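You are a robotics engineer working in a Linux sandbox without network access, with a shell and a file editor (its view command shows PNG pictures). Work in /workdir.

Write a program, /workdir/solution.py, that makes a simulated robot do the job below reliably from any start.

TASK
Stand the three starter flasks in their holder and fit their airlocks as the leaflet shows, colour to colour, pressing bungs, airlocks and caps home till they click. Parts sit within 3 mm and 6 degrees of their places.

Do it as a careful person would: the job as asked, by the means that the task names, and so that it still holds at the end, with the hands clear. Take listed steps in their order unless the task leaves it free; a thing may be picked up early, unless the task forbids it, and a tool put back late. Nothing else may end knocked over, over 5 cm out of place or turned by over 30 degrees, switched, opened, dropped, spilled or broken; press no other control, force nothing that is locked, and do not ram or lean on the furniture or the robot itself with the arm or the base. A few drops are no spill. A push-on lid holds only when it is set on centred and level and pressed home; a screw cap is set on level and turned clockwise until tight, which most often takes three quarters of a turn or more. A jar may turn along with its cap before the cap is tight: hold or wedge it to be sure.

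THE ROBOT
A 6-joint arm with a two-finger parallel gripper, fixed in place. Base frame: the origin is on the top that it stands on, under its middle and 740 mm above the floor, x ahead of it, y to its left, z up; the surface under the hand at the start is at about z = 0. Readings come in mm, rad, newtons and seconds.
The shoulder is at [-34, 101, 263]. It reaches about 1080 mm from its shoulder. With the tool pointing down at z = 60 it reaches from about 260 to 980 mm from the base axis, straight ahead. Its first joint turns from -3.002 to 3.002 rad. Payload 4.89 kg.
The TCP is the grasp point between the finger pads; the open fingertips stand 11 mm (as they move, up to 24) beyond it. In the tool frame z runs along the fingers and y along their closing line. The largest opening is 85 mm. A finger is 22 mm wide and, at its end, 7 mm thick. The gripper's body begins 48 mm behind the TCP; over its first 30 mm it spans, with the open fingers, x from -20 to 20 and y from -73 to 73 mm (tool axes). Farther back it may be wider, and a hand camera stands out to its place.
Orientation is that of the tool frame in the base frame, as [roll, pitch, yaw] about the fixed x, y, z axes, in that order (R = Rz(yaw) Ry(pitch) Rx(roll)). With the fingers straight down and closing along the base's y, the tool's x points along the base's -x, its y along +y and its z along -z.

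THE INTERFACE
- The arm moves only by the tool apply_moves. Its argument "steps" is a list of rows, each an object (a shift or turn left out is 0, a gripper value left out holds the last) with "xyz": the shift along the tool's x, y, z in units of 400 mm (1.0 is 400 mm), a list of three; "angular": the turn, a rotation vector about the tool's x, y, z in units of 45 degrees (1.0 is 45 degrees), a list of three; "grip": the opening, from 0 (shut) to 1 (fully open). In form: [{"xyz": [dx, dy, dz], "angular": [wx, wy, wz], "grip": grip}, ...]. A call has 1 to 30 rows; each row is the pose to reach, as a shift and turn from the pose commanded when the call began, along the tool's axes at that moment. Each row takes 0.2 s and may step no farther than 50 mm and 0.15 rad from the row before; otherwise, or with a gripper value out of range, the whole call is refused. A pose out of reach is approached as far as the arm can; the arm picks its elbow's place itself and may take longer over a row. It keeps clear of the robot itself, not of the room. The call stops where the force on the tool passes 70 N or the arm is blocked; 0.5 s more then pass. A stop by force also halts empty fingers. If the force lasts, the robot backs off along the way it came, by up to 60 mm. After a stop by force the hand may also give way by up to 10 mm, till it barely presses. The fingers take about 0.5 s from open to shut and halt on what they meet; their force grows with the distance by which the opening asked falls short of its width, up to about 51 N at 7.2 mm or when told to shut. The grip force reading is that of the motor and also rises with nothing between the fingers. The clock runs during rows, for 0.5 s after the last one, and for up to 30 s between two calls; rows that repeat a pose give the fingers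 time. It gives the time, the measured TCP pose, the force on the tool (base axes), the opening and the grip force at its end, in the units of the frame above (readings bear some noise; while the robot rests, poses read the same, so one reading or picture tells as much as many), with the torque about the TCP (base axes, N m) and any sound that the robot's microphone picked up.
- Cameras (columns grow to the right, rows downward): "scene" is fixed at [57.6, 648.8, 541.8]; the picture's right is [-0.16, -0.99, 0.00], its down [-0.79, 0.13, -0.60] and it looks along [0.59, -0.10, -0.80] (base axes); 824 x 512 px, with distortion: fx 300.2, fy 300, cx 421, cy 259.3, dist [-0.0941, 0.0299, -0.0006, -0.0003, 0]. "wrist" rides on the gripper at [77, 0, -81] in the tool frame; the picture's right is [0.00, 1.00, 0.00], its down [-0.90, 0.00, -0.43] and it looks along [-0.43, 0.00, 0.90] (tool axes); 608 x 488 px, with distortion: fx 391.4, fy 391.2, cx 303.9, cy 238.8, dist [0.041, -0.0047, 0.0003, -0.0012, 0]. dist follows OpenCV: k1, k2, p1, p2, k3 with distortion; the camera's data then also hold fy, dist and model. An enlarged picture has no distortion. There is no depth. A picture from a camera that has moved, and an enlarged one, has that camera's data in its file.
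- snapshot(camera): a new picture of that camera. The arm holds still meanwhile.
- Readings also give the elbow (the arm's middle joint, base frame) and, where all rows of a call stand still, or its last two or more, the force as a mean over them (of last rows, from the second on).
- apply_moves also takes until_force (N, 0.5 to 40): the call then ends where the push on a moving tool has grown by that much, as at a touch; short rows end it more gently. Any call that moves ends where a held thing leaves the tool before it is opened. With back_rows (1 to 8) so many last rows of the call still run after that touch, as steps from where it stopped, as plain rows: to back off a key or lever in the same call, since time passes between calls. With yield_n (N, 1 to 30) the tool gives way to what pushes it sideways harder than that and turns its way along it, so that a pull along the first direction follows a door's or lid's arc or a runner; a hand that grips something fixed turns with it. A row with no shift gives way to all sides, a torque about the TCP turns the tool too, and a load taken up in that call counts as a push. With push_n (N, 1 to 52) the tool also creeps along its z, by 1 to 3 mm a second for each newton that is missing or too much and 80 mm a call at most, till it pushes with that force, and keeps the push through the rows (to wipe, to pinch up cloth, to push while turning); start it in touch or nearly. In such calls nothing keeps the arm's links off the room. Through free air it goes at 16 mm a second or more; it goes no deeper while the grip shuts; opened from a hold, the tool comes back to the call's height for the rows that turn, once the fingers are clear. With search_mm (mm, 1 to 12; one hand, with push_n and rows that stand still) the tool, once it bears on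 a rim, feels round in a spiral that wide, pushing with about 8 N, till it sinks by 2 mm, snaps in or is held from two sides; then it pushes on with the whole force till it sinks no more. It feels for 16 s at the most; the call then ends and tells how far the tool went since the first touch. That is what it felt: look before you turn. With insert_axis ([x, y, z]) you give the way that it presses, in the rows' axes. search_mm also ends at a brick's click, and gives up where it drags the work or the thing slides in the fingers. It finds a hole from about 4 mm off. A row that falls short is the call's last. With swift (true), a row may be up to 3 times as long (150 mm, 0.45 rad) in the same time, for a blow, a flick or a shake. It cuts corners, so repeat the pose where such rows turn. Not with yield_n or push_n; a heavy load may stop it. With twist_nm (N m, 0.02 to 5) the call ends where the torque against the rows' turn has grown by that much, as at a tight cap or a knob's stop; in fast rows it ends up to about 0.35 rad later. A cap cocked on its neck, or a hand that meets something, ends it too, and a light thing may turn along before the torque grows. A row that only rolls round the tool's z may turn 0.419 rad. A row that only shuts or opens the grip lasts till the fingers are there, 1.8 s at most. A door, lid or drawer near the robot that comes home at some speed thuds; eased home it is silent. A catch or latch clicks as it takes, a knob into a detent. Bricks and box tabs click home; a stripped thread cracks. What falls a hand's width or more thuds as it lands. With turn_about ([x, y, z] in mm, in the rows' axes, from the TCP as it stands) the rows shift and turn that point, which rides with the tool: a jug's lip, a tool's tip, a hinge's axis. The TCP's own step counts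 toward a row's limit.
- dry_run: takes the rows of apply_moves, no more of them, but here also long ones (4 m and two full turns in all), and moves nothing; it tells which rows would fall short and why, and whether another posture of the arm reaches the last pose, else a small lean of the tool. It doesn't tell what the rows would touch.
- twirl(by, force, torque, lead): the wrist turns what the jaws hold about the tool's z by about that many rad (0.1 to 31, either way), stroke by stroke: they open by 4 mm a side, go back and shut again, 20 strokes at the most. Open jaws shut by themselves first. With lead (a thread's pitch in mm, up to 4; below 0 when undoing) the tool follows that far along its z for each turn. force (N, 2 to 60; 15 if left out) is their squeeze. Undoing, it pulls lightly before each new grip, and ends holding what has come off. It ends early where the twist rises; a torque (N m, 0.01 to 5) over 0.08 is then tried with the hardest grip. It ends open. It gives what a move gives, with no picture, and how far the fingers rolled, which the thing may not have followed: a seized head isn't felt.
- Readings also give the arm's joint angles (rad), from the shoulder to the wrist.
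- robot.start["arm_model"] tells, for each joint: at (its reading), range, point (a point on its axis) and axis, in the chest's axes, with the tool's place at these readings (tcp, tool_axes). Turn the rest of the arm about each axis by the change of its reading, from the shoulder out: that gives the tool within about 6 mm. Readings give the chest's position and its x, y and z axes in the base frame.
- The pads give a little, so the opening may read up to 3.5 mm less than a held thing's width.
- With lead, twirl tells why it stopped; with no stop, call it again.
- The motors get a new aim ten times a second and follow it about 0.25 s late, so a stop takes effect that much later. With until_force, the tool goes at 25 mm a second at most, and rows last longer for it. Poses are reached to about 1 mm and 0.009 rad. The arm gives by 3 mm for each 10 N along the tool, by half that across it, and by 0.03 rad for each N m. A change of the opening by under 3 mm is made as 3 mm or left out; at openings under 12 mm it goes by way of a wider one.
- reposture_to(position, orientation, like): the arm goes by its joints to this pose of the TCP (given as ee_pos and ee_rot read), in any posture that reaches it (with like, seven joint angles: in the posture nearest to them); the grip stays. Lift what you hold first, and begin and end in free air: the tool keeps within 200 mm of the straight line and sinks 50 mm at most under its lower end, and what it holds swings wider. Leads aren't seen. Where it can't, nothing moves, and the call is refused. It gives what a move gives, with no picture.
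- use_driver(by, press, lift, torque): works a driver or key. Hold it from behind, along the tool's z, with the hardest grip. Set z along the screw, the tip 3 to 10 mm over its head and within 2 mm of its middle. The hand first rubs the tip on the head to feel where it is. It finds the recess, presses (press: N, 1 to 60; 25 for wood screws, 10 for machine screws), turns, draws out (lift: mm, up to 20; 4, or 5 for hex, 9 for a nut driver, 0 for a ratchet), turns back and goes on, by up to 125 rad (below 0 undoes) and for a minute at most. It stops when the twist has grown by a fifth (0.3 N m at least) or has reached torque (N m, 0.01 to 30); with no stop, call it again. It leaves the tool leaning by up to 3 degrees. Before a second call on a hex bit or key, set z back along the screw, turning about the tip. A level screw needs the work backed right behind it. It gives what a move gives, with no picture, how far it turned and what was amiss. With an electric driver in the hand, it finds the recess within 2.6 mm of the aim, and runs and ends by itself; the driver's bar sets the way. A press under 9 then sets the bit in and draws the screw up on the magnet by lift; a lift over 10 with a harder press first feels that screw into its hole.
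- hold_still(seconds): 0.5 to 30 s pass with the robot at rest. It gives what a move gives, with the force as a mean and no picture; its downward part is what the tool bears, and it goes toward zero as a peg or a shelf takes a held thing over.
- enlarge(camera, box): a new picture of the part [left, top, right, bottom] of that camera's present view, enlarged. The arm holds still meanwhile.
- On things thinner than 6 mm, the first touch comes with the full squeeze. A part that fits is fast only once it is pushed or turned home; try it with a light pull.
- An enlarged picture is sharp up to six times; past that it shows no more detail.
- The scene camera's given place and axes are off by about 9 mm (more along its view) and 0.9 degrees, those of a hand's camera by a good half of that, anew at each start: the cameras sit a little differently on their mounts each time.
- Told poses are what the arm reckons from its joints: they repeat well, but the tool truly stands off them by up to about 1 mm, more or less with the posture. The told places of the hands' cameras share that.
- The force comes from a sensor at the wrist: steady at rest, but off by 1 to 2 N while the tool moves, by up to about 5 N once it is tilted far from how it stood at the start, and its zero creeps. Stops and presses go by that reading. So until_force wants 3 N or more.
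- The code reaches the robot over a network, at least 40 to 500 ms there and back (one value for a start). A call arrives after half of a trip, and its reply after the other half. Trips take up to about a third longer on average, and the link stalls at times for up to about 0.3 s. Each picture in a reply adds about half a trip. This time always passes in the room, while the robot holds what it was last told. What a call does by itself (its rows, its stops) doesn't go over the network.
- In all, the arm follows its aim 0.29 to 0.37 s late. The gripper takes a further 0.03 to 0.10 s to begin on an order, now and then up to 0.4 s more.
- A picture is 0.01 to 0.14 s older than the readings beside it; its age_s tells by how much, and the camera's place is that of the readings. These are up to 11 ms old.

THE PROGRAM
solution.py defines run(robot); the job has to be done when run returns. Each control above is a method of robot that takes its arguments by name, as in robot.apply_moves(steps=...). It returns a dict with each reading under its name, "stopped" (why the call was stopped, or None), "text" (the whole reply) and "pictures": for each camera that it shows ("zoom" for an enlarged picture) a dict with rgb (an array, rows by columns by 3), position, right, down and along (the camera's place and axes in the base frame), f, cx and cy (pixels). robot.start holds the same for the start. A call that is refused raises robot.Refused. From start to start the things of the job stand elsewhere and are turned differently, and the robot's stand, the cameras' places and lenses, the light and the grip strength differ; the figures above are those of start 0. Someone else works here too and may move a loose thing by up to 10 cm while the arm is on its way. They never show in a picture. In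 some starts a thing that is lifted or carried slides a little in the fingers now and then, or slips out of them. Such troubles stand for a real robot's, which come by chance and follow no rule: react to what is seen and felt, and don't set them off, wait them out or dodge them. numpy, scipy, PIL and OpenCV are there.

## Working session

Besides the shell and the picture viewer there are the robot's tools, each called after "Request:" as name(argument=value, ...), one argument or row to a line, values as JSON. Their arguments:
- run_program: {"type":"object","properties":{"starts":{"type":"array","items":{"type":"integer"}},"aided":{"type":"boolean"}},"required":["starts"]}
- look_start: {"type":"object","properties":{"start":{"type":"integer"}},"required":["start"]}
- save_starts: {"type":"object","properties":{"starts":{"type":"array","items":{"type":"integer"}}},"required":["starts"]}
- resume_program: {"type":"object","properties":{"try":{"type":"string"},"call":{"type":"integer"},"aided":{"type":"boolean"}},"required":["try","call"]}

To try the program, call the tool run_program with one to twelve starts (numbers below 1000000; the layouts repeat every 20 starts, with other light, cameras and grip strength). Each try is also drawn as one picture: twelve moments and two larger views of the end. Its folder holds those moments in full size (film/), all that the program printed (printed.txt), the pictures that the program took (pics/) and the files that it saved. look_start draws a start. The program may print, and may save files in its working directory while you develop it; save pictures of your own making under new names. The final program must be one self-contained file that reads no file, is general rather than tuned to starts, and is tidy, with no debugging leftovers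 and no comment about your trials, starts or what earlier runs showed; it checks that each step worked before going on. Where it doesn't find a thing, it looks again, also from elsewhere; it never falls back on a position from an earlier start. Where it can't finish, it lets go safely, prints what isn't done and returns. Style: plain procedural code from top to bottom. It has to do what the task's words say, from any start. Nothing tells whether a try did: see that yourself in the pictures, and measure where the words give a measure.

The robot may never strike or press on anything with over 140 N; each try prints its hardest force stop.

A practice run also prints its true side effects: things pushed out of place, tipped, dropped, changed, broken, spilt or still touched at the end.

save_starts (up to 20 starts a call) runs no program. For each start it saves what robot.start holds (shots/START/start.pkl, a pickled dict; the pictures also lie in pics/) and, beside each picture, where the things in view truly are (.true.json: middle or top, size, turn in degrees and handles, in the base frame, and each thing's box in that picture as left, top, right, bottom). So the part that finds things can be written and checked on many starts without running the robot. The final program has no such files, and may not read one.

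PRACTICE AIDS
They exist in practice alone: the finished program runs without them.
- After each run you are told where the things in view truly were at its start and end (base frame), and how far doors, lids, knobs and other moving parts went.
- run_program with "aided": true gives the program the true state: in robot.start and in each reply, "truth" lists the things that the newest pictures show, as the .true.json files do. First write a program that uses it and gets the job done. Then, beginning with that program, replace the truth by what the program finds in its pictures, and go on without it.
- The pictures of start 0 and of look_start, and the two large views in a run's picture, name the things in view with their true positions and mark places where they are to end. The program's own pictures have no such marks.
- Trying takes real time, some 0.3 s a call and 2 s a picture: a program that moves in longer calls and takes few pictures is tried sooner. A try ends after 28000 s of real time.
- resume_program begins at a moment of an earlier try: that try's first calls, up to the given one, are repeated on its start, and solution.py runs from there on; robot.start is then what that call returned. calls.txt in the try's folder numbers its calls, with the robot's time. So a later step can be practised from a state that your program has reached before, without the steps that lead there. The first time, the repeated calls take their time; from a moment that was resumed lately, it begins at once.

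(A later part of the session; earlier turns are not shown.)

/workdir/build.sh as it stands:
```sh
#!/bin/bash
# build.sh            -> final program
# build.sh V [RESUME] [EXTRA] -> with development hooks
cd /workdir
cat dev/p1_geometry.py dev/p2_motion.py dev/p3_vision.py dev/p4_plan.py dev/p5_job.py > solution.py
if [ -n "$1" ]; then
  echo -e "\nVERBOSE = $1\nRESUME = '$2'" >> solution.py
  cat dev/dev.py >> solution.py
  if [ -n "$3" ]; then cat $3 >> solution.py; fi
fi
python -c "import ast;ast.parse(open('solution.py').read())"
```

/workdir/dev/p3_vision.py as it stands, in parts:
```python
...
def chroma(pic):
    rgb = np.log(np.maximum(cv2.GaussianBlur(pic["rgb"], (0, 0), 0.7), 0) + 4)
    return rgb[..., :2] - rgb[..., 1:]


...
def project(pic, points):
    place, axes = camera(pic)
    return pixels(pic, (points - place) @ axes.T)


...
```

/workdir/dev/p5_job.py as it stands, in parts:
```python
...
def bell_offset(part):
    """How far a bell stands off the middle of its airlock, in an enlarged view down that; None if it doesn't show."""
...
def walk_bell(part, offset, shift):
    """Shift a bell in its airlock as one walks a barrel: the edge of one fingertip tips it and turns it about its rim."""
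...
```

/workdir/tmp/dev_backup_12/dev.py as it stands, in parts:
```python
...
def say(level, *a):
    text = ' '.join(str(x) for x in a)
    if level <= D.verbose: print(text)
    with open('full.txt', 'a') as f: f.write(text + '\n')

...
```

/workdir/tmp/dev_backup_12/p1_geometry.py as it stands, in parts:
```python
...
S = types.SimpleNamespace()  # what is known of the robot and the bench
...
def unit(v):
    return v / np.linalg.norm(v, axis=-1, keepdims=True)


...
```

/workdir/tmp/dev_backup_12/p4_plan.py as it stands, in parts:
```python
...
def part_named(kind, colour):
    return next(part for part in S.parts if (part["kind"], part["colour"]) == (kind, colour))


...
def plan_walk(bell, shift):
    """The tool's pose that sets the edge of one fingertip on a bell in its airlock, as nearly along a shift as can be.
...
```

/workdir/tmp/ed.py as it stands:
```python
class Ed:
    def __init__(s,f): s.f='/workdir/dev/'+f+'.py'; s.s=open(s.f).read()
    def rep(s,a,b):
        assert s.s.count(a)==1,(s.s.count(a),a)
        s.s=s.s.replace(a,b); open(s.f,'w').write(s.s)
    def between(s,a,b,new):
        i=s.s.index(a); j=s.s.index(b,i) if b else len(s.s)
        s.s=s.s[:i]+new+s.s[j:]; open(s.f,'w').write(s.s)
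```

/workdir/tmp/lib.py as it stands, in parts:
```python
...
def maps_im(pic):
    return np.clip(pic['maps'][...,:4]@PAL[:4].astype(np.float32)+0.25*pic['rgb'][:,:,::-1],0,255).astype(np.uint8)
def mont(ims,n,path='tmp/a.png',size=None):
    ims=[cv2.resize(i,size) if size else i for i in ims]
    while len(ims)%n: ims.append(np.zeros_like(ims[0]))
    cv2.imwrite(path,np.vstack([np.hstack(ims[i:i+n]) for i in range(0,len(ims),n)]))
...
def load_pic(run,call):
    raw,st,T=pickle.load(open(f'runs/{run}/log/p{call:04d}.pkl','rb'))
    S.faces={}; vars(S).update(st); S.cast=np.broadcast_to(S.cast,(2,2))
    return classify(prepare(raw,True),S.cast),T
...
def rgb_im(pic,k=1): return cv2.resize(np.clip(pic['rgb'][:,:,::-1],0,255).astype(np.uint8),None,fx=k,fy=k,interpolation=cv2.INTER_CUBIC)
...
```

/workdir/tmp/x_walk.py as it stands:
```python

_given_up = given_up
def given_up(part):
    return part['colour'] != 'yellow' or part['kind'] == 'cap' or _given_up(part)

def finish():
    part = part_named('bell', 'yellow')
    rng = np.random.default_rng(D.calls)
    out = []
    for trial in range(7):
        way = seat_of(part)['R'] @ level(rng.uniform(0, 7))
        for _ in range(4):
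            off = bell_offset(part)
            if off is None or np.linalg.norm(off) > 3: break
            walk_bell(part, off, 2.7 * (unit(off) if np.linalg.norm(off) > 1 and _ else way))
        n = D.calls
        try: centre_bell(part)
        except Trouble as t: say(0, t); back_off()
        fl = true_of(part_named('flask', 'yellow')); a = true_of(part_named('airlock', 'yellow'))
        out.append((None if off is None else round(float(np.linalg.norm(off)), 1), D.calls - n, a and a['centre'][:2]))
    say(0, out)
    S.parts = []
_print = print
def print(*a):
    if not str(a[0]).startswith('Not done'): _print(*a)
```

```bash
cd /workdir; grep -n "WALK\|OFFSET\|hung\|RECOVER\|== fit bell\|== fit.*cap" runs/113_start119/full.txt | cut -c1-190; echo; grep -n "blue cap" runs/113_start1209/full.txt | cut -c1-170; grep -h "WALK" runs/11[13]_*/full.txt | cut -c1-150 | head -40
```

```text
43:  RECOVER blue airlock 40 [165.9 530.5 160.1] 0.0
267:== fit bell blue call 221 t 466.1 cpu 74
292:  hung 14 calls, tilt mrad 2.2 off [-0.1  0.1  0.2]
296:  OFFSET blue 251 [0.2 0.  0. ] 0.2 true [0. 0. 0.]
299:== fit bell yellow call 251 t 517.1 cpu 76
327:  hung 17 calls, tilt mrad 0.2 off [-0.  -0.3  0.9]
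331:  OFFSET yellow 283 [-2.   3.2 -0.3] 3.8 true [-1.6  3.5  0. ]
344:  WALK yellow from [-3.8 -0. ] moved [-0.   0.7] finger y at 14 F [-0.6  0.3  3.1]
345:  OFFSET yellow 297 [-1.4  3.6 -0.3] 3.9 true [-0.6  3.5  0. ]
357:  WALK yellow from [-3.9 -0. ] moved [0. 0.] finger y at 14 F [-0.9  0.7  3.5]
358:  OFFSET yellow 310 [-1.4  3.6 -0.3] 3.9 true [-1.6  3.5  0. ]
371:  WALK yellow from [-3.9 -0. ] moved [0.1 0.2] finger y at 14 F [-1.1  0.7  3.1]
372:  OFFSET yellow 324 [-1.2  3.6 -0.3] 3.8 true [-1.6  3.5  0. ]
385:  WALK yellow from [-3.8  0. ] moved [-0.3 -0.1] finger y at 14 F [-1.5  0.3  4.1]
386:  OFFSET yellow 338 [-1.4  3.8 -0.3] 4.0 true [-1.6  3.5  0. ]
399:  WALK yellow from [-4.  0.] moved [ 0.4 -0.1] finger y at 14 F [-1.8  0.5  3.7]
400:  OFFSET yellow 352 [-1.4  3.4 -0.3] 3.7 true [-1.6  3.5  0. ]
411:  RECOVER bell 362 [160.9 550.2 276.4] 30.4
413:== fit bell red call 362 t 681.8 cpu 80
434:  hung 10 calls, tilt mrad 0.5 off [-0.   0.7  1. ]
438:  WALK red from [-3.7  0. ] moved [3.8 0.2] finger y at 14 F [-0.7  0.9  3.5]
439:  OFFSET red 387 [ 0.2  0.  -0. ] 0.2 true [-0.  0.  0.]
442:== fit blue cap blue call 387 t 719.8 cpu 83
465:  RECOVER blue cap 409 [196.6 648.5 248.5] 40.4
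467:== fit blue cap blue call 410 t 769.7 cpu 84
483:== fit yellow cap yellow call 424 t 788.6 cpu 85
504:== fit red cap red call 442 t 817.3 cpu 86

275:  plan blue cap: lean -12 lowest 1.5 cost 3+32 open 59 away [ 7.3 12.6 68.5]
276:== aside blue cap blue call 234 t 416.8 cpu 67
277:  plan blue cap: lean -12 lowest 1.5 cost 3+32 open 59 away [ 7.3 12.6 68.5]
279:  look 237: moved 0 [blue cap est [ 554.6 -342.3    6. ] tilt 0.0 err [-0.4  1.7  0. ] true tilt 0 z [0.0, 12.0]]
285:  load 243: shift [-4.6 -0.4  5.8] turn [-0.  0. -0.] [blue cap est [ 480.8 -214.9   45. ] tilt 0.1 err [ 2.8  4.1 -7. ] true tilt 0 z [46.0, 58.0]] [blue airlock est
290:  look 248: moved 99 [blue cap est [ 475.4 -222.5    6. ] tilt 0.0 err [-0.6  0.5 -0. ] true tilt 0 z [0.0, 12.0]]
292:  done [blue cap est [ 475.  -222.7    6. ] tilt 0.0 err [-1.   0.3 -0. ] true tilt 0 z [0.0, 12.0]]
413:  plan blue cap: lean -0 lowest 1.5 cost 0+6 open 59 away [-0. -0. 70.]
414:== fit blue cap blue call 365 t 608.2 cpu 79
415:  plan blue cap: lean -0 lowest 1.5 cost 0+6 open 59 away [-0. -0. 70.]
417:  SEARCH blue cap 367
421:  look 373: moved 99 [blue cap est [ 475.  -222.4    6. ] tilt 0.0 err [-1.   0.6 -0. ] true tilt 0 z [0.0, 12.0]]
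422:  plan blue cap: lean -0 lowest 1.5 cost 0+6 open 59 away [-0. -0. 70.]
424:  SEARCH blue cap 375
428:  look 381: moved 99 [blue cap est [ 475.4 -222.4    6. ] tilt 0.0 err [-0.6  0.6 -0. ] true tilt 0 z [0.0, 12.0]]
429:  plan blue cap: lean -0 lowest 1.5 cost 0+5 open 59 away [-0. -0. 70.]
431:  SEARCH blue cap 383
435:  look 389: moved 99 [blue cap est [ 475.1 -222.7    6. ] tilt 0.0 err [-0.9  0.3 -0. ] true tilt 0 z [0.0, 12.0]]
436:  plan blue cap: lean -0 lowest 1.5 cost 0+5 open 59 away [-0. -0. 70.]
438:  SEARCH blue cap 391
442:  look 397: moved 99 [blue cap est [ 475.1 -222.6    6. ] tilt 0.0 err [-0.9  0.4 -0. ] true tilt 0 z [0.0, 12.0]]
443:  plan blue cap: lean -0 lowest 1.5 cost 0+5 open 59 away [-0.  0. 70.]
445:  SEARCH blue cap 399
449:  look 405: moved 99 [blue cap est [ 475.2 -222.7    6. ] tilt 0.0 err [-0.8  0.3 -0. ] true tilt 0 z [0.0, 12.0]]
450:  plan blue cap: lean -0 lowest 1.5 cost 0+5 open 59 away [-0. -0. 70.]
452:  SEARCH blue cap 407
456:  look 413: moved 99 [blue cap est [ 475.  -222.2    6. ] tilt 0.0 err [-1.   0.8 -0. ] true tilt 0 z [0.0, 12.0]]
457:  RECOVER blue cap 413 [ 487.1 -176.4  184.1] 59.6
458:  SEARCH blue cap 413
468:  RECOVER blue cap 431 [ 946.4 -349.4  329.8] 59.6
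469:  SEARCH blue cap 431
480:  plan blue cap: lean -0 lowest 1.5 cost 0+4 open 59 away [-0.  0. 70.]
481:== fit blue cap blue call 451 t 727.4 cpu 91
482:  plan blue cap: lean -0 lowest 1.5 cost 0+4 open 59 away [-0.  0. 70.]
484:  look 453: moved 0 [blue cap est [ 475.5 -222.8    6. ] tilt 0.0 err [-0.5  0.2 -0. ] true tilt 0 z [0.0, 12.0]]
490:  load 459: shift [-0.2  0.   0.1] turn [ 0.  -0.1 -0. ] [blue cap est [ 750.9 -258.4  265.7] tilt 0.2 err [-0.1 -0.4 -0.3] true tilt 0 z [260.0, 272.0]] [blue airloc
501:  done clicked [blue cap est [ 751.1 -258.5  220.2] tilt 0.3 err [ 0.1 -0.5 -0.8] true tilt 0 z [215.0, 227.0]]
  WALK blue from [-2.3  0. ] moved [ 2.3 -0.8] finger y at 14 F [-0.1 -0.3  3.5]
  WALK blue from [-2.5  0. ] moved [0.1 0.3] finger y at 166 F [ 0.  -0.2  0.3]
  WALK blue from [-2.4  0. ] moved [2.7 0.7] finger y at 166 F [-0.4  0.5  3.3]
  WALK yellow from [-3.7 -0. ] moved [0.4 0.4] finger y at 166 F [0.1 1.7 4.7]
  WALK yellow from [-3.3  0. ] moved [1.5 0.9] finger y at 166 F [0.2 0.1 2.5]
  WALK yellow from [-2.  0.] moved [ 1.8 -1. ] finger y at 166 F [-0.1  1.3  4. ]
  WALK yellow from [-3.8  0. ] moved [ 2.7 -0.8] finger y at 166 F [-1.4 -0.1  3. ]
  WALK red from [-1.8  0. ] moved [1.2 1. ] finger y at 142 F [0.3 0.2 4.4]
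  WALK yellow from [-3.8 -0. ] moved [-0.   0.7] finger y at 14 F [-0.6  0.3  3.1]
  WALK yellow from [-3.9 -0. ] moved [0. 0.] finger y at 14 F [-0.9  0.7  3.5]
  WALK yellow from [-3.9 -0. ] moved [0.1 0.2] finger y at 14 F [-1.1  0.7  3.1]
  WALK yellow from [-3.8  0. ] moved [-0.3 -0.1] finger y at 14 F [-1.5  0.3  4.1]
  WALK yellow from [-4.  0.] moved [ 0.4 -0.1] finger y at 14 F [-1.8  0.5  3.7]
  WALK red from [-3.7  0. ] moved [3.8 0.2] finger y at 14 F [-0.7  0.9  3.5]
  WALK blue from [-1.7 -0. ] moved [2.1 0.9] finger y at 166 F [0.8 0.3 3.7]
  WALK yellow from [-2.3  0. ] moved [2.6 0.5] finger y at 166 F [-0.8  0.5  2.1]
  WALK red from [-1.8  0. ] moved [2.7 0. ] finger y at 166 F [0.1 0.6 3.3]
  WALK yellow from [-3.5 -0. ] moved [0.6 0.5] finger y at 14 F [-1.2 -0.7  2.6]
  WALK yellow from [-3. -0.] moved [0.1 0.6] finger y at 14 F [-1.3 -0.6  3.2]
  WALK yellow from [-3.  0.] moved [ 2.4 -0.4] finger y at 14 F [0.6 0.2 2.6]
  WALK yellow from [-3.4  0. ] moved [2.6 0.1] finger y at 14 F [-2.   0.1  2.3]
```

```bash
cd /workdir; cat dev/p4_plan.py
```

```text
# ---------------------------------------------------------------- planning

STEPS = ("flask", "bung", "airlock", "bell", "cap")
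SEATS = {"flask": 0.0, "bung": 120.0, "airlock": 124.0, "bell": 158.0, "cap": 209.0}  # over the flask's bottom
# Ways to hold a part: (its width there, the lowest height that the fingertips reach, how far they reach past its axis,
# the hand's leans from that axis in degrees, a drawback).
HOLDS = {
    "flask": [(35, 113, 14, (0, 15, 30, 45), 0)],
    "bung": [(38, 22, 0, (0, 12, 24, 36), 0), (38, 22, 5, (50, 65, 80), 20)],
    "airlock": [(33.5, 52, 9, (45, 60, 75, 90), 0), (33.5, 66, 9, (45, 60, 75, 90), 8), (33.5, 38, 9, (60, 75, 90), 8),
                (33.5, 76, 0, (0, 20), 0), (33.5, 44, 9, (105, 120, 135), 20), (33.5, 58, 4, (60, 75, 90, 105, 120), 25)],
    "bell": [(21.5, 33, 0, (0,), 0), (21.5, 32, 0, (12,), 12), (21.5, 30, 0, (24, 36), 12), (21.5, 29, 3.5, (50, 65), 30)],
    "cap": [(41, 1.5, 0, (0, 12, 24, 36), 0), (41, 1.5, 5, (50, 65), 20)],
}
# Further ways, only to draw a part out of a corner or to turn it over.
MAKESHIFT_HOLDS = {
    "flask": [(35, 113, 7, (45, 53, 60), 10), (35, 101, 9, (75, 90, 105, 120), 30), (59, 60, 9, (75, 90, 105), 70)],
    "bung": [(29, 6, 5, (90, 105, 120, 135), 30)],
    "airlock": [(33.5, 82, 9, (60, 75, 90, 105), 45), (33.5, 82, 4, (60, 75, 90, 105), 55), (8.5, 2, 5, (75, 90, 105), 60)],
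    "bell": [(21.5, 22, 3.5, (50, 65), 10), (21.5, 12, 5, (75, 90, 105, 120, 135), 30)],
    "cap": [(41, -15, 7, (120, 135), 30)],
}
# The flasks are a tight fit. In the middle pocket one comes to rest leaning: (shift, turn) in the holder's axes.
POCKET_FIT = {"red": ((0, 0.7, 0), (0, 0, 0)), "yellow": ((-1.8, -1.7, 2.8), (-0.058, 0.061, 0)),
              "blue": ((0, 0, 0), (0, 0, 0))}
STAND_OFF, HOVER = 70.0, 46.0
ONE_FINGER = 30.0  # the opening at which one finger goes into an airlock and the other stays outside


def part_named(kind, colour):
    return next(part for part in S.parts if (part["kind"], part["colour"]) == (kind, colour))


def column(colour):
    return [thing for thing in known_things() if thing["colour"] == colour and thing["state"] == "fitted"]


def seat_of(part):
    """The part as it is to end: in or on its flask once that stands, and else where that flask is to stand."""
    base = part_named("flask", part["colour"])
    if base["state"] != "fitted":
        shift, twist = POCKET_FIT[part["colour"]]
        base = {"o": to_world(S.holder, np.add(shift, (pocket_x(part["colour"]), 0, POCKET_FLOOR))),
                "R": S.holder["R"] @ turn(twist)}
    return dict(part, o=on_axis(base, SEATS[part["kind"]]), R=base["R"], state="fitted", drawback=0)


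def release_pose(grasp, goal):
    """Where a part is let go. The fingers don't fit into an airlock, so a bell is let go from the rim's height:
    plumb over its seat, and a little uphill of that where the airlock leans."""
    if goal["kind"] == "bell" and goal["state"] == "fitted":
        rim = SEATS["airlock"] + CONES["airlock"][-1][2] - SEATS["bell"]
        return dict(goal, o=goal["o"] + (rim + 2 - grasp["lowest"]) * unit(UP - 0.4 * axis_of(goal)))
    return goal


def grasps_for(part, holds):
    """The part's pose in the tool's axes, for each way to hold it."""
    grasps = []
    for hold in holds:
        width, lowest, past, leans, drawback = hold
        for lean in np.radians(np.union1d(leans, np.negative(leans))):
            R = turn([0, np.pi + lean, 0])
            x = 6 * np.sign(lean) * (past < 7)
            height = lowest + past * abs(np.cos(lean)) + (11 - abs(x)) * abs(np.sin(lean))
            grip = np.array([x, 0, fingertip(width) - past])
            cost = drawback + (0 if part["kind"] == "airlock" else 15 * abs(lean))
            grasps.append(dict(part, o=grip - height * R[:, 2], R=R, lowest=lowest, height=height, width=width, cost=cost,
                               firm=hold in HOLDS[part["kind"]]))
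    return sorted(grasps, key=lambda grasp: grasp["cost"])


def end_grasps(part):
    """The same for taking a short part that lies on its side by its two ends."""
    length = length_of(part)
    return [dict(part, o=np.array([x, side * length / 2, fingertip(length) - 7]), R=turn([side * np.pi / 2, 0, 0]),
                 lowest=0, height=length / 2, width=length, cost=70, firm=False)
            for x in (0, -6, 6) for side in (-1, 1) if length < 60 and abs(axis_of(part)[2]) < 0.5]


def hand_pose(pose, grasp, spins=0.0):
    """The tool's pose that brings a grasped part to a pose, turned about its own axis by each of the spins."""
    R = pose["R"] @ turn(np.multiply.outer(spins, UP)) @ grasp["R"].T
    return pose["o"] - R @ grasp["o"], R


def crowding(p, R, opening, held, touching, least):
    """For rows of tool poses: a cost that grows near things and near the joints' limits; infinite if too near."""
    q = joints_for(p, R)
    cost, valid = np.full(len(q), np.inf), in_range(q)
    if valid.any():
        q = q[valid]
        fingers, rest = clearance(q, opening, held, touching)
        cramp = np.maximum(0.25 - np.minimum(q - JOINT_LOW, JOINT_HIGH - q), 0).sum(1)
        cost[valid] = (np.interp(fingers - least, (-2, 0, 6), (70, 18, 0), left=np.inf)
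                       + np.interp(rest, (3, 7, 28), (70, 21, 0), left=np.inf)
                       + np.interp(elbow_room(q), (0, 14), (40, 0), left=np.inf) + 60 * cramp)
    return cost


def way_up(pose):
    """The way in which a part is lifted from a pose: along its axis or plumb, and away from the robot's plate."""
    out = axis_of(pose) if pose["state"] == "fitted" or is_upright(pose) else UP
    points = to_world(pose, skin(pose))
    gaps = (points - np.clip(points, *PLATE)) * (1, 1, 0)
    if pose["state"] == "loose" and gaps.any() and np.linalg.norm(gaps, axis=1).min() < 22:
        return unit(out + unit(gaps.mean(0)))
    return out


def plan_reach(part, pose, grasp, spins=np.arange(48) * np.pi / 24):
    """The best way for the hand to be at a part's pose: free to come or go empty, and free to go or come loaded."""
    fitted = pose["state"] == "fitted"
    touching = [part] + (column(part["colour"]) if fitted else [])
    supports = touching + [S.holder] + S.fixtures
    out, width = way_up(pose), grasp["width"]
    p, R = hand_pose(pose, grasp, spins)
    cost = 8 * angle_between(R[..., 2], -UP) + crowding(p, R, width, None, touching, 2)
    if fitted and part["kind"] == "flask":  # it will be turned either way in its pocket
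        cost = np.max([np.roll(cost, k) for k in range(-2, 3)], 0)
    least, i = -2, cost.argmin()
    if pose is part and np.isfinite(cost[i]):  # it may stay as close to things as it is now
        least = min(least, clearance(joints_for(p[i:i + 1], R[i:i + 1]), width, grasp, supports)[0][0] - 2)
    for height in (HOVER, HOVER / 2, 8):
        live = np.isfinite(cost)
        if not live.any():
            return None
        cost[live] += crowding(p[live] + height * out, R[live], width, grasp, supports, least) / 3
    live = np.isfinite(cost)
    p, R, spins, cost = p[live], R[live], spins[live], cost[live]
    best = None
    for spare, rise, drawback in ((18, 0, 0), (18, 1, 4), (9, 0, 14), (9, 1, 18), (5.5, 0, 45)):
        if len(p) and (best is None or best["cost"] > cost.min() + drawback):
            away = STAND_OFF * unit(rise * UP - R[..., 2])
            total = cost + drawback + np.max([crowding(p + share * away, R, width + spare, None, touching, 2)
                                              for share in (0, 0.15, 0.35, 0.6, 1)], 0)
            detours = np.linalg.norm((joints_for(p, R) - joints_for(S.aim_p, S.aim_R)) * JOINT_LEVER, axis=1)
            i = np.argmin(total + detours / 250)
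            if total[i] < (np.inf if best is None else best["cost"]):
                best = {"cost": total[i], "spin": spins[i], "away": away[i], "out": out, "opening": width + spare}
    return best


def plan_move(part, goals, least=np.inf):
    """The best (grasp, way to pick the part up, goal) for taking it to one of the goals, or None if none costs less."""
    best = None
    makeshift = goals[0]["state"] == "loose" and (part["kind"] in ("flask", "airlock") or not is_upright(part))
    holds = HOLDS[part["kind"]] + MAKESHIFT_HOLDS[part["kind"]] * makeshift
    for grasp in grasps_for(part, holds) + end_grasps(part) * makeshift:
        pick = plan_reach(part, part, grasp) if grasp["cost"] < least else None
        for goal in goals:
            cost = np.inf if pick is None else grasp["cost"] + pick["cost"] + goal["drawback"]
            place = plan_reach(part, release_pose(grasp, goal), grasp) if cost < least else None
            if place is not None and cost + place["cost"] < least:
                best, least = (grasp, pick, goal), cost + place["cost"]
    return best


def plan_push(flask, shift):
    """The best way to shift a flask with the shut fingers' tips, just above the holder: the tool's last pose, the
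    direction of the push and the way off."""
    goal = dict(flask, o=flask["o"] + shift, R=np.array([unit(shift), np.cross(UP, unit(shift)), UP]).T)
    best = (np.inf,)
    for lean, roll, spin in itertools.product((0.35, 0.6, 0.85), (0, np.pi / 2, -np.pi / 2), 0.45 * np.arange(-2, 3)):
        axes, edge = turn([0, np.pi - lean, 0]) @ turn(roll * UP), 7 if roll else 11
        height = HOLDER_TOP - POCKET_FLOOR + 5 + 2 * edge * np.sin(lean)
        touch = np.array([-np.interp(height, (10, 59.5), (42.2, 29.2)), 0, height])
        tcp = touch - turn([0, np.pi - lean, 0]) @ (-edge, 0, fingertip(0))
        push = dict(flask, o=-tcp @ axes, R=axes.T, width=0)
        way = plan_reach(flask, goal, push, np.array([spin]))
        if way is not None and (cost := way["cost"] + height + 40 * abs(spin)) < best[0]:
            best = cost, *hand_pose(goal, push, spin), turn(spin * UP) @ unit(shift), way["away"]
    if len(best) == 1:
        raise Trouble("there is no room to centre it")
    return best[1:]


def plan_walk(bell, shift):
    """The tool's pose that sets the edge of one fingertip on a bell in its airlock, as nearly along a shift as can be.

    The hand leans as little as its reach allows."""
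    seat = seat_of(bell)
    axis = axis_of(seat)
    start = dict(seat, o=seat["o"] - shift / 2, R=np.array([unit(shift), np.cross(axis, unit(shift)), axis]).T)
    for (lean, aside), spin in itertools.product(((0.05, 4.3), (0.25, 2), (0.42, 0.5)), (0, 0.45, 0.9)):
        R = turn([0, np.pi, 0]) @ turn([-lean, 0, 0])
        edge = np.array([0, ONE_FINGER / 2, fingertip(ONE_FINGER)])
        touch = dict(bell, o=edge + R @ (0, aside, -length_of(bell)), R=R, width=ONE_FINGER)
        way = plan_reach(bell, start, touch, np.array([spin, -spin, np.pi + spin, np.pi - spin]))
        if way is not None:
            return hand_pose(start, touch, way["spin"])
    raise Trouble("there is no room to centre it")


def free_spots(part):
    """Poses on the bare table at which a part is easy to take and out of the way."""
    grid = to_world(S.holder, grid_of((-400, -240), (400, 300), 0, 20.0)).reshape(-1, 3)
    others = [thing for thing in known_things() if thing is not part] + [seat_of(f) for f in S.parts if f["kind"] == "flask"]
    room = np.min([distance_to(thing, grid + z * UP) for thing in others for z in (10, 100)], 0)
    reach = np.linalg.norm(grid[:, :2], axis=1)
    cost = (4 * np.maximum(110 - room, 0) + 2 * np.maximum(abs(reach - 560) - 120, 0)
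            + 0.1 * np.linalg.norm(grid - part["o"], axis=1))
    kind, standing, lying = part["kind"], [], []
    for _ in range(3):
        place = grid[cost.argmin()]
        cost[np.linalg.norm(grid - place, axis=1) < 90] = np.inf
        standing.append(dict(part, o=place, R=np.eye(3), state="loose", drawback=0))
        lying.append(dict(part, o=place + LYING[kind][1] * UP + length_of(part) / 2 * unit(place), state="loose", flat=True,
                          R=align(UP, lying_axis(kind, -unit(place))), drawback=0 if kind == "airlock" else 60 + 60 * part["moves"]))
    return lying if kind == "airlock" else standing + lying * (not is_upright(part))


def is_in_the_way(part):
    """Whether a loose part lies where a flask is to stand, or would be hard to take once the flasks stand there."""
    points = to_world(part, skin(part))
    flasks = [other for other in S.parts if other["kind"] == "flask" and other["state"] != "fitted" and other is not part]
    if not flasks or distance_to(S.holder, points).min() > 45:
        return False
    if any(distance_to(seat_of(flask), points).min() < 8 for flask in flasks):
        return True
    earlier = [other for other in S.parts if STEPS.index(other["kind"]) < STEPS.index(part["kind"])]
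    present = [dict(other) for other in earlier]
    for other in earlier:
        other.update(seat_of(other))
    plan = plan_move(part, [seat_of(part)])
    for other, state in zip(earlier, present):
        other.update(state)
    return bool(earlier) and (plan is None or plan[0]["cost"] + plan[1]["cost"] > 45)
```

```bash
cd /workdir; sed -n '331,357p;434,439p' runs/113_start119/full.txt | cut -c1-170; sed -n '422,436p' runs/113_start119/full.txt | cut -c1-100 | tail -3; grep -n "CONES" -A12 dev/p1_geometry.py | sed -n 1,22p | cut -c1-200; cat dev/x_walk.py
```

```text
  OFFSET yellow 283 [-2.   3.2 -0.3] 3.8 true [-1.6  3.5  0. ]
    284 t568.2 n5  p [165.4 546.4 277.2] off [-0.   0.1  0.6] F [-0.4 -0.7  0.6] T [0.12, -0.04, 0.04] w 30.4  
    285 t569.5 n1  p [166.2 545.1 253.1] off [-0.4  0.3  1.1] F [-0.3 -0.6  0.3] T [0.08, -0.01, 0.03] w 30.4  
    286 t571.2 n1 {'until_force': 3} p [168.1 543.8 234.9] off [0.4 0.3 0.2] F [ 0.2 -0.2  1.5] T [0.02, 0.05, 0.02] w 30.4  
    287 t572.4 n1 {'until_force': 3} p [167.  543.5 232.3] off [-0.1  0.2  0.8] F [ 0.  -0.3  1.2] T [0.04, 0.04, 0.04] w 30.4  
    288 t573.6 n1  p [167.1 543.4 231.3] off [-0.   0.1  0.5] F [-0.5 -1.   0.5] T [0.14, -0.02, 0.04] w 30.4  
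    289 t574.9 n1  p [167.  543.4 230.6] off [-0.1  0.2  0.5] F [ 0.  -0.5  1.3] T [0.08, 0.01, 0.04] w 30.4  
    290 t576.1 n1  p [166.9 543.3 230.5] off [-0.3  0.1  1.1] F [-0.2 -0.8  1.7] T [0.13, -0.01, 0.05] w 30.4  
    291 t577.3 n1  p [166.9 543.4 230.4] off [-0.3  0.3  1.7] F [ 0.  -0.5  3.1] T [0.06, 0.0, 0.04] w 30.4  
    292 t579.7 n7  p [164.1 545.4 230.2] off [-0.   0.8  1.7] F [-0.6  0.3  3.1] T [0.15, 0.01, 0.04] w 30.4  
    293 t581.5 n4  p [165.  546.2 230.4] off [-0.4  0.7  0.4] F [ 0.1 -0.5  1.6] T [0.14, 0.06, 0.0] w 30.4  
    294 t583.2 n3  p [163.2 548.6 276.5] off [-0.1  0.2  0.7] F [-0.6  0.   0.6] T [-0.01, -0.06, -0.01] w 30.4  
    295 t585.0 n4  p [183.3 513.9 318.1] off [0.3 0.5 0.7] F [-0.4 -0.3  0.7] T [0.05, -0.04, 0.02] w 30.4  
  WALK yellow from [-3.8 -0. ] moved [-0.   0.7] finger y at 14 F [-0.6  0.3  3.1]
  OFFSET yellow 297 [-1.4  3.6 -0.3] 3.9 true [-0.6  3.5  0. ]
    298 t588.5 n4  p [162.7 549.4 276.4] off [-0.3  0.5  0.1] F [ 0.  -0.9  0.8] T [0.12, 0.01, 0.04] w 30.4  
    299 t589.8 n1  p [164.6 547.  252.9] off [0.3 0.1 0.6] F [ 0.  -0.2  0.5] T [0.04, -0.01, 0.04] w 30.4  
    300 t591.5 n1 {'until_force': 3} p [164.6 547.1 235.4] off [0.1 0.9 0.6] F [-0.6 -0.6  1.4] T [0.08, -0.05, 0.03] w 30.4  
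    301 t592.8 n1 {'until_force': 3} p [165.4 546.  231.1] off [0.5 0.8 0.2] F [-0.3 -0.6  0.5] T [0.09, -0.04, 0.04] w 30.4  
    302 t594.0 n1  p [165.2 545.8 230.4] off [0.2 0.6 0.2] F [-0.1 -0.5  1.1] T [0.07, 0.01, 0.05] w 30.4  
    303 t595.3 n1  p [165.2 545.8 230.4] off [0.2 0.7 0.9] F [-0.6 -0.3  0.8] T [0.04, -0.06, 0.04] w 30.4  
    304 t596.5 n1  p [165.2 545.9 230.2] off [0.2 0.8 1.4] F [-0.1 -0.4  3.1] T [0.09, -0.03, 0.04] w 30.4  
    305 t599.0 n7  p [161.5 547.3 230.1] off [-0.6  0.3  1.6] F [-0.9  0.7  3.5] T [0.15, -0.05, 0.06] w 30.4  
    306 t600.8 n4  p [163.8 548.2 230.3] off [0.3 0.5 0.2] F [-0.5 -0.1  1.2] T [0.04, 0.0, 0.02] w 30.4  
    307 t602.4 n3  p [161.3 550.7 276.6] off [-0.1  0.2  0.7] F [-0.4 -0.6  0.9] T [0.06, -0.04, 0.02] w 30.4  
    308 t604.1 n3  p [182.2 512.6 317.9] off [0.2 0.2 0.5] F [-0.8 -1.   1.3] T [0.09, -0.1, 0.0] w 30.4  
  WALK yellow from [-3.9 -0. ] moved [0. 0.] finger y at 14 F [-0.9  0.7  3.5]
  hung 10 calls, tilt mrad 0.5 off [-0.   0.7  1. ]
    382 t715.1 n1  p [193.9 430.1 251.5] off [0.3 0.9 0.9] F [-0.2 -0.7  1.3] T [0.13, 0.0, 0.02] w 39.6  
    383 t717.1 n5  p [191.9 444.2 319.7] off [0.  0.6 0.6] F [ 0.   0.  -0.2] T [-0.01, 0.0, -0.01] w 39.6  
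    385 t719.8 n5  p [216.4 400.9 315. ] off [-0.2  1.1  1.2] F [ 0.2 -0.6  0.1] T [0.1, 0.04, 0.03] w 39.6  
  WALK red from [-3.7  0. ] moved [3.8 0.2] finger y at 14 F [-0.7  0.9  3.5]
  OFFSET red 387 [ 0.2  0.  -0. ] 0.2 true [-0.  0.  0.]
  hung 10 calls, tilt mrad 0.5 off [-0.   0.7  1. ]
    382 t715.1 n1  p [193.9 430.1 251.5] off [0.3 0.9 0.9] F [-0.2 -0.7  1.3] T [0.13, 0.0, 0.02] w 
    383 t717.1 n5  p [191.9 444.2 319.7] off [0.  0.6 0.6] F [ 0.   0.  -0.2] T [-0.01, 0.0, -0.01] 
26:CONES = {
27-    "flask": [(0, 36, 10, 42.5, "glass"), (10, 42.5, 59.5, 29.45, "glass"), (59.5, 29.45, 81.6, 22.95, "colour"),
28-              (81.6, 22.95, 103, 17, "glass"), (103, 17, 140, 18.5, "glass")],
29-    "bung": [(0, 12.3, 6.8, 14.55, "colour"), (6.8, 14.55, 21, 14.55, "colour"), (21, 19.5, 31, 19.5, "colour"),
30-             (31, 19.5, 32, 18.5, "colour")],
31-    "airlock": [(0, 3.45, 8, 4.65, "grey"), (8, 4.65, 28, 4.65, "grey"), (28, 9.6, 35, 17, "grey"),
32-                (35, 17.65, 48.8, 17.65, "colour"), (48.8, 17.05, 94, 17.05, "grey")],
33-    "bell": [(0, 11, 40, 11, "grey"), (40, 11, 42, 9, "grey")],
34-    "cap": [(0, 20.2, 11, 20.2, "colour"), (11, 20.2, 12, 19.2, "colour")],
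35-}
36-# The outline that the hand keeps clear of: (heights, radii).
37-OUTLINE = {
38-    "flask": ((0, 8, 14, 103, 140), (36, 42.5, 42.5, 19, 19)),
--
302:            d[near] = np.minimum(d[near], gaps * (3 if handled and thing["kind"] in CONES else 1))
303-
304-    own = np.r_[:fine:5, fine:len(hand)]
305-    gaps = np.linalg.norm(hand_points[:, own, None] - arm_points[:, None, :16], axis=-1)
306-    gaps = (gaps - hand[own, 3, None] - ARM_BALLS[:16, 4]).min((1, 2))
307-    pedestal = (np.hypot(hand_points[..., 0] - SHOULDER[0], hand_points[..., 1]) - 75 - hand[:, 3]).min(1)
308-    return d[:, :fine].min(1), np.minimum.reduce([d[:, fine:].min(1), gaps - 6, pedestal])cat: dev/x_walk.py: No such file or directory
```

```bash
cd /workdir; cat > tmp/t157.py <<'E'
exec(open('/workdir/tmp/lib.py').read())
ims=[]
for call in (367,375,453,243):
    pic,T=load_pic('113_start1209',call)
    P=np.array([t['centre'] for t in T if 'blue dust' in t['name']][0])+(0,0,6)
    px=project(pic,P).astype(int); c=pic['rgb'][px[1]-8:px[1]+8,px[0]-8:px[0]+8].reshape(-1,3)
    print(call,np.median(c,0),np.median(chroma(pic)[px[1]-8:px[1]+8,px[0]-8:px[0]+8].reshape(-1,2),0),S.cast.ravel())
    ims+=[rgb_im(pic),maps_im(pic)]
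mont(ims,4,size=(380,305))
E
python3 tmp/t157.py; cat tmp/x_walk.py
```

```text
367 [206. 254. 255.] [-0.21 -0.  ] [-0.09 -0.02 -0.18 -0.04]
375 [217. 255. 255.] [-0.16 -0.  ] [-0.09 -0.02 -0.18 -0.04]
453 [112. 194. 255.] [-0.53 -0.27] [-0.09 -0.02 -0.18 -0.04]
243 [158.49 196.59 254.98] [-0.21 -0.26] [-0.09 -0.02 -0.18 -0.04]

_given_up = given_up
def given_up(part):
    return part['colour'] != 'yellow' or part['kind'] == 'cap' or _given_up(part)

def finish():
    part = part_named('bell', 'yellow')
    rng = np.random.default_rng(D.calls)
    out = []
    for trial in range(7):
        way = seat_of(part)['R'] @ level(rng.uniform(0, 7))
        for _ in range(4):
            off = bell_offset(part)
            if off is None or np.linalg.norm(off) > 3: break
            walk_bell(part, off, 2.7 * (unit(off) if np.linalg.norm(off) > 1 and _ else way))
        n = D.calls
        try: centre_bell(part)
        except Trouble as t: say(0, t); back_off()
        fl = true_of(part_named('flask', 'yellow')); a = true_of(part_named('airlock', 'yellow'))
        out.append((None if off is None else round(float(np.linalg.norm(off)), 1), D.calls - n, a and a['centre'][:2]))
    say(0, out)
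    S.parts = []
_print = print
def print(*a):
    if not str(a[0]).startswith('Not done'): _print(*a)
```

View /workdir/tmp/a.png

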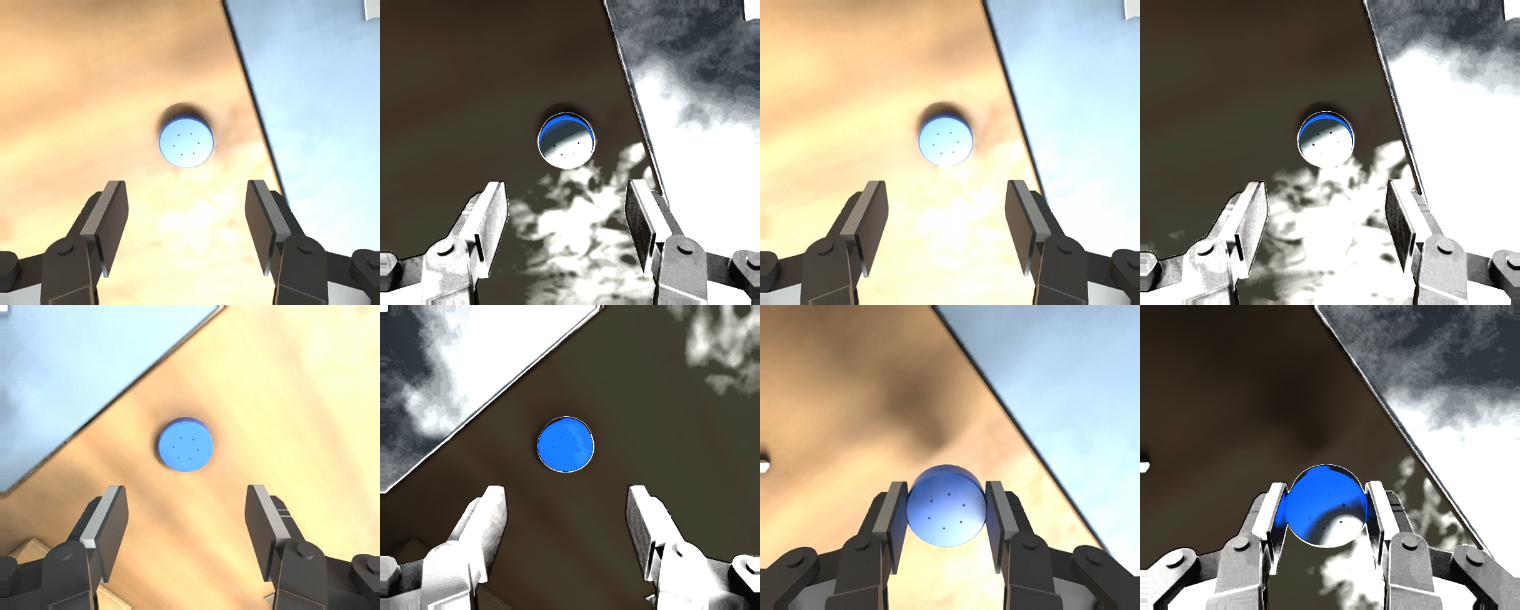

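```bash
cd /workdir; python3 - <<'E'
import sys; sys.path.insert(0,'/workdir/tmp')
from ed import Ed
e=Ed('p3_vision')
e.rep('''    glare = np.clip((pic["rgb"][..., :1] - 235) / 15, 0, 1)
    u, v = np.moveaxis(chroma(pic) - (1 - glare) * cast[0] - glare * cast[1], -1, 0)
''','''    glare = np.clip((pic["rgb"] - 235) / 15, 0, 1)  # where a channel is brighter than it reads
    u, v = np.moveaxis(chroma(pic) - cast[0] - glare[..., :1] * (cast[1] - cast[0]), -1, 0)
''')
e.rep("np.minimum.reduce([(-u - v - 0.33) / 0.14, lit]),","np.minimum.reduce([(-u - v - 0.33 + 0.3 * (glare[..., 2] - glare[..., 0])) / 0.14, lit]),")
e=Ed('p4_plan')
e.rep('''def plan_walk(bell, shift):
    """The tool's pose that sets the edge of one fingertip on a bell in its airlock, as nearly along a shift as can be.

    The hand leans as little as its reach allows."""''','''def plan_walk(bell, shift, side):
    """The tool's pose that sets the edge of one fingertip on a bell in its airlock, as nearly along a shift as can be.

    The hand leans as little as its reach allows, and works from the given side (0 or 1) if it can."""''')
e.rep('''    for (lean, aside), spin in itertools.product(((0.05, 4.3), (0.25, 2), (0.42, 0.5)), (0, 0.45, 0.9)):
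''','''    for (lean, aside), flip, spin in itertools.product(((0.05, 4.3), (0.25, 2), (0.42, 0.5)), (side, 1 - side), (0, 0.45, 0.9)):
''')
e.rep("np.array([spin, -spin, np.pi + spin, np.pi - spin]))","flip * np.pi + np.array([spin, -spin]))")
e=Ed('p5_job')
e.rep("def walk_bell(part, offset, shift):","def walk_bell(part, offset, shift, side):")
e.rep("plan_walk(part, shift)","plan_walk(part, shift, side)")
e.rep("walk_bell(part, offset, -2.7 * unit(offset))","walk_bell(part, offset, -2.7 * unit(offset), attempt % 2)")
e=Ed('dev')
e.rep("after=lambda out, part, offset, shift: setattr","after=lambda out, part, offset, shift, side: setattr")
E
python3 tmp/t157.py;  python3 tmp/t155.py 111_start1209 107_start1144 113_start3014 113_start90 | cut -c1-330
cat > tmp/x_c.py <<'E'

def experiment():
    part = part_named('bell', 'yellow')
    off = bell_offset(part)
    say(0, 'start', off)
    for side in (0, 0, 1, 1, 0, 1):
        if off is None or np.linalg.norm(off) < 1.5: break
        walk_bell(part, off, -2.7 * unit(off), side)
        off = bell_offset(part)
        say(0, 'side', side, off, np.degrees(np.arctan2(*S.R[:2, 1])))
E
ls runs/113_start119/log | grep "0[23][0-9][0-9]" | tr '\n' ' '; sed -n 275,286p runs/113_start119/calls.txt | cut -c1-100
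```

```text
367 [206. 254. 255.] [-0.21 -0.  ] [-0.09 -0.02 -0.18 -0.04]
375 [217. 255. 255.] [-0.16 -0.  ] [-0.09 -0.02 -0.18 -0.04]
453 [112. 194. 255.] [-0.53 -0.27] [-0.09 -0.02 -0.18 -0.04]
243 [158.49 196.59 254.98] [-0.21 -0.26] [-0.09 -0.02 -0.18 -0.04]
111_start1209 [-0.18 -0.04] [-0.09 -0.02 -0.18 -0.04] lost [] max err 2.2 min like 0.53 ['leaflet', 'stand']
[('red flask', 0.58), ('yellow flask', 0.75), ('blue flask', 0.77), ('red bung', 0.91), ('yellow bung', 0.7), ('blue bung', 0.57), ('red cap', 0.82), ('yellow cap', 0.86), ('blue cap', 0.69), ('red airlock', 0.55), ('yellow airlock', 0.71), ('blue airlock', 0.65), ('bell', 0.81), ('bell', 0.65), ('bell', 0.53)]
107_start1144 [-0.23 -0.08] [-0.23 -0.08 -0.23 -0.08] lost [] max err 2.9 min like 0.49 ['leaflet', 'stand']
113_start3014 [[-0.1  0. ]
 [-0.1  0. ]] [-0.1  0.  -0.1  0. ] lost [] max err 2.1 min like 0.54 ['leaflet', 'stand']
113_start90 [[-0.05  0.  ]
 [-0.05  0.  ]] [-0.05  0.   -0.05  0.  ] lost [] max err 2.4 min like 0.54 ['leaflet', 'stand']
c0206.pkl c0221.pkl c0251.pkl c0362.pkl c0387.pkl p0206.pkl p0208.pkl p0215.pkl p0221.pkl p0224.pkl p0230.pkl p0248.pkl p0250.pkl p0253.pkl p0259.pkl p0280.pkl p0282.pkl p0296.pkl p0309.pkl p0323.pkl p0337.pkl p0351.pkl p0364.pkl p0370.pkl p0384.pkl p0386.pkl p0390.pkl p0396.pkl 275 556.3 s apply_moves
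276 557.8 s apply_moves
277 559.0 s apply_moves
278 560.4 s apply_moves
279 562.4 s apply_moves
280 562.8 s snapshot
281 564.7 s apply_moves
282 565.1 s snapshot
283 565.7 s enlarge
284 568.2 s apply_moves
285 569.5 s apply_moves
286 571.2 s apply_moves
```

View /workdir/tmp/a.png

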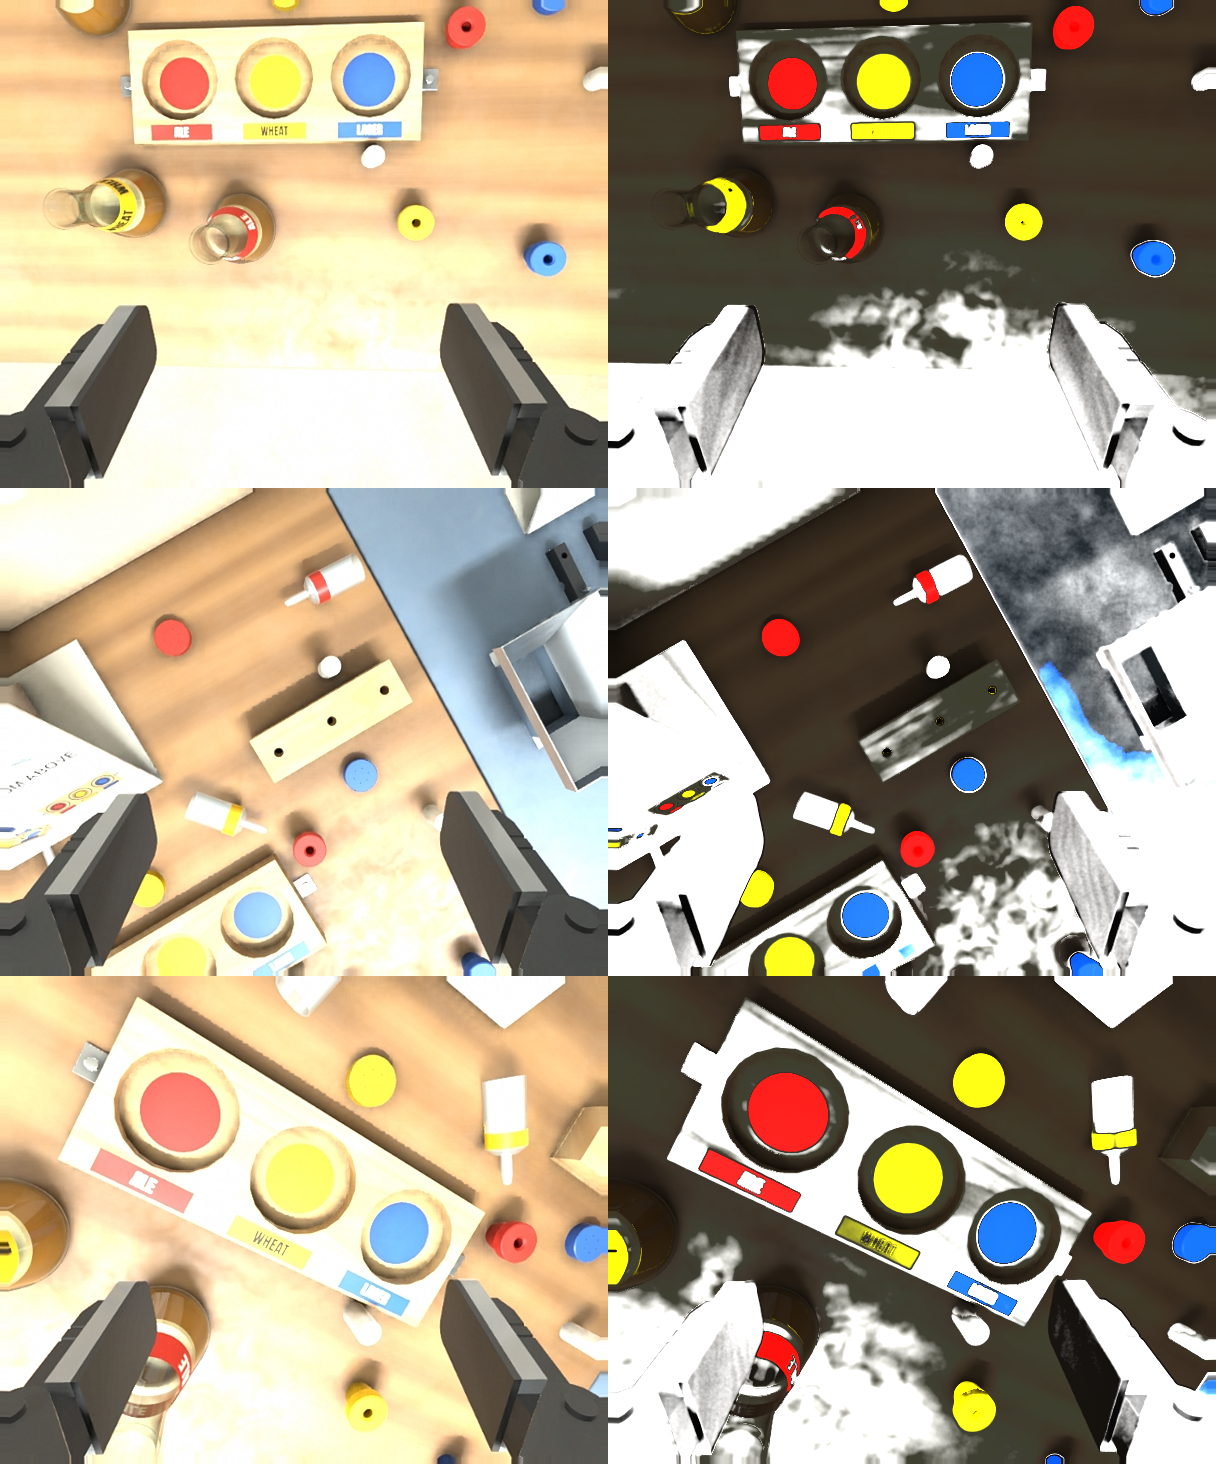

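```bash
cd /workdir; ./build.sh 1 /workdir/runs/113_start119/log/p0282.pkl tmp/x_c.py; tail -12 solution.py
```

```text
    say(1, '  FLASK', flask['colour'], D.calls, (out @ S.holder['R'])[:2], round(np.linalg.norm(out), 1), 'true', t and (to_local(S.holder, np.array(t['centre'])) - (pocket_x(flask['colour']), 0, 0))[:2], t and t['centre'], t and t['tilt'], 'bell', b and b['centre'])
wrap('flask_offset', after=on_flask_offset)

def experiment():
    part = part_named('bell', 'yellow')
    off = bell_offset(part)
    say(0, 'start', off)
    for side in (0, 0, 1, 1, 0, 1):
        if off is None or np.linalg.norm(off) < 1.5: break
        walk_bell(part, off, -2.7 * unit(off), side)
        off = bell_offset(part)
        say(0, 'side', side, off, np.degrees(np.arctan2(*S.R[:2, 1])))
```

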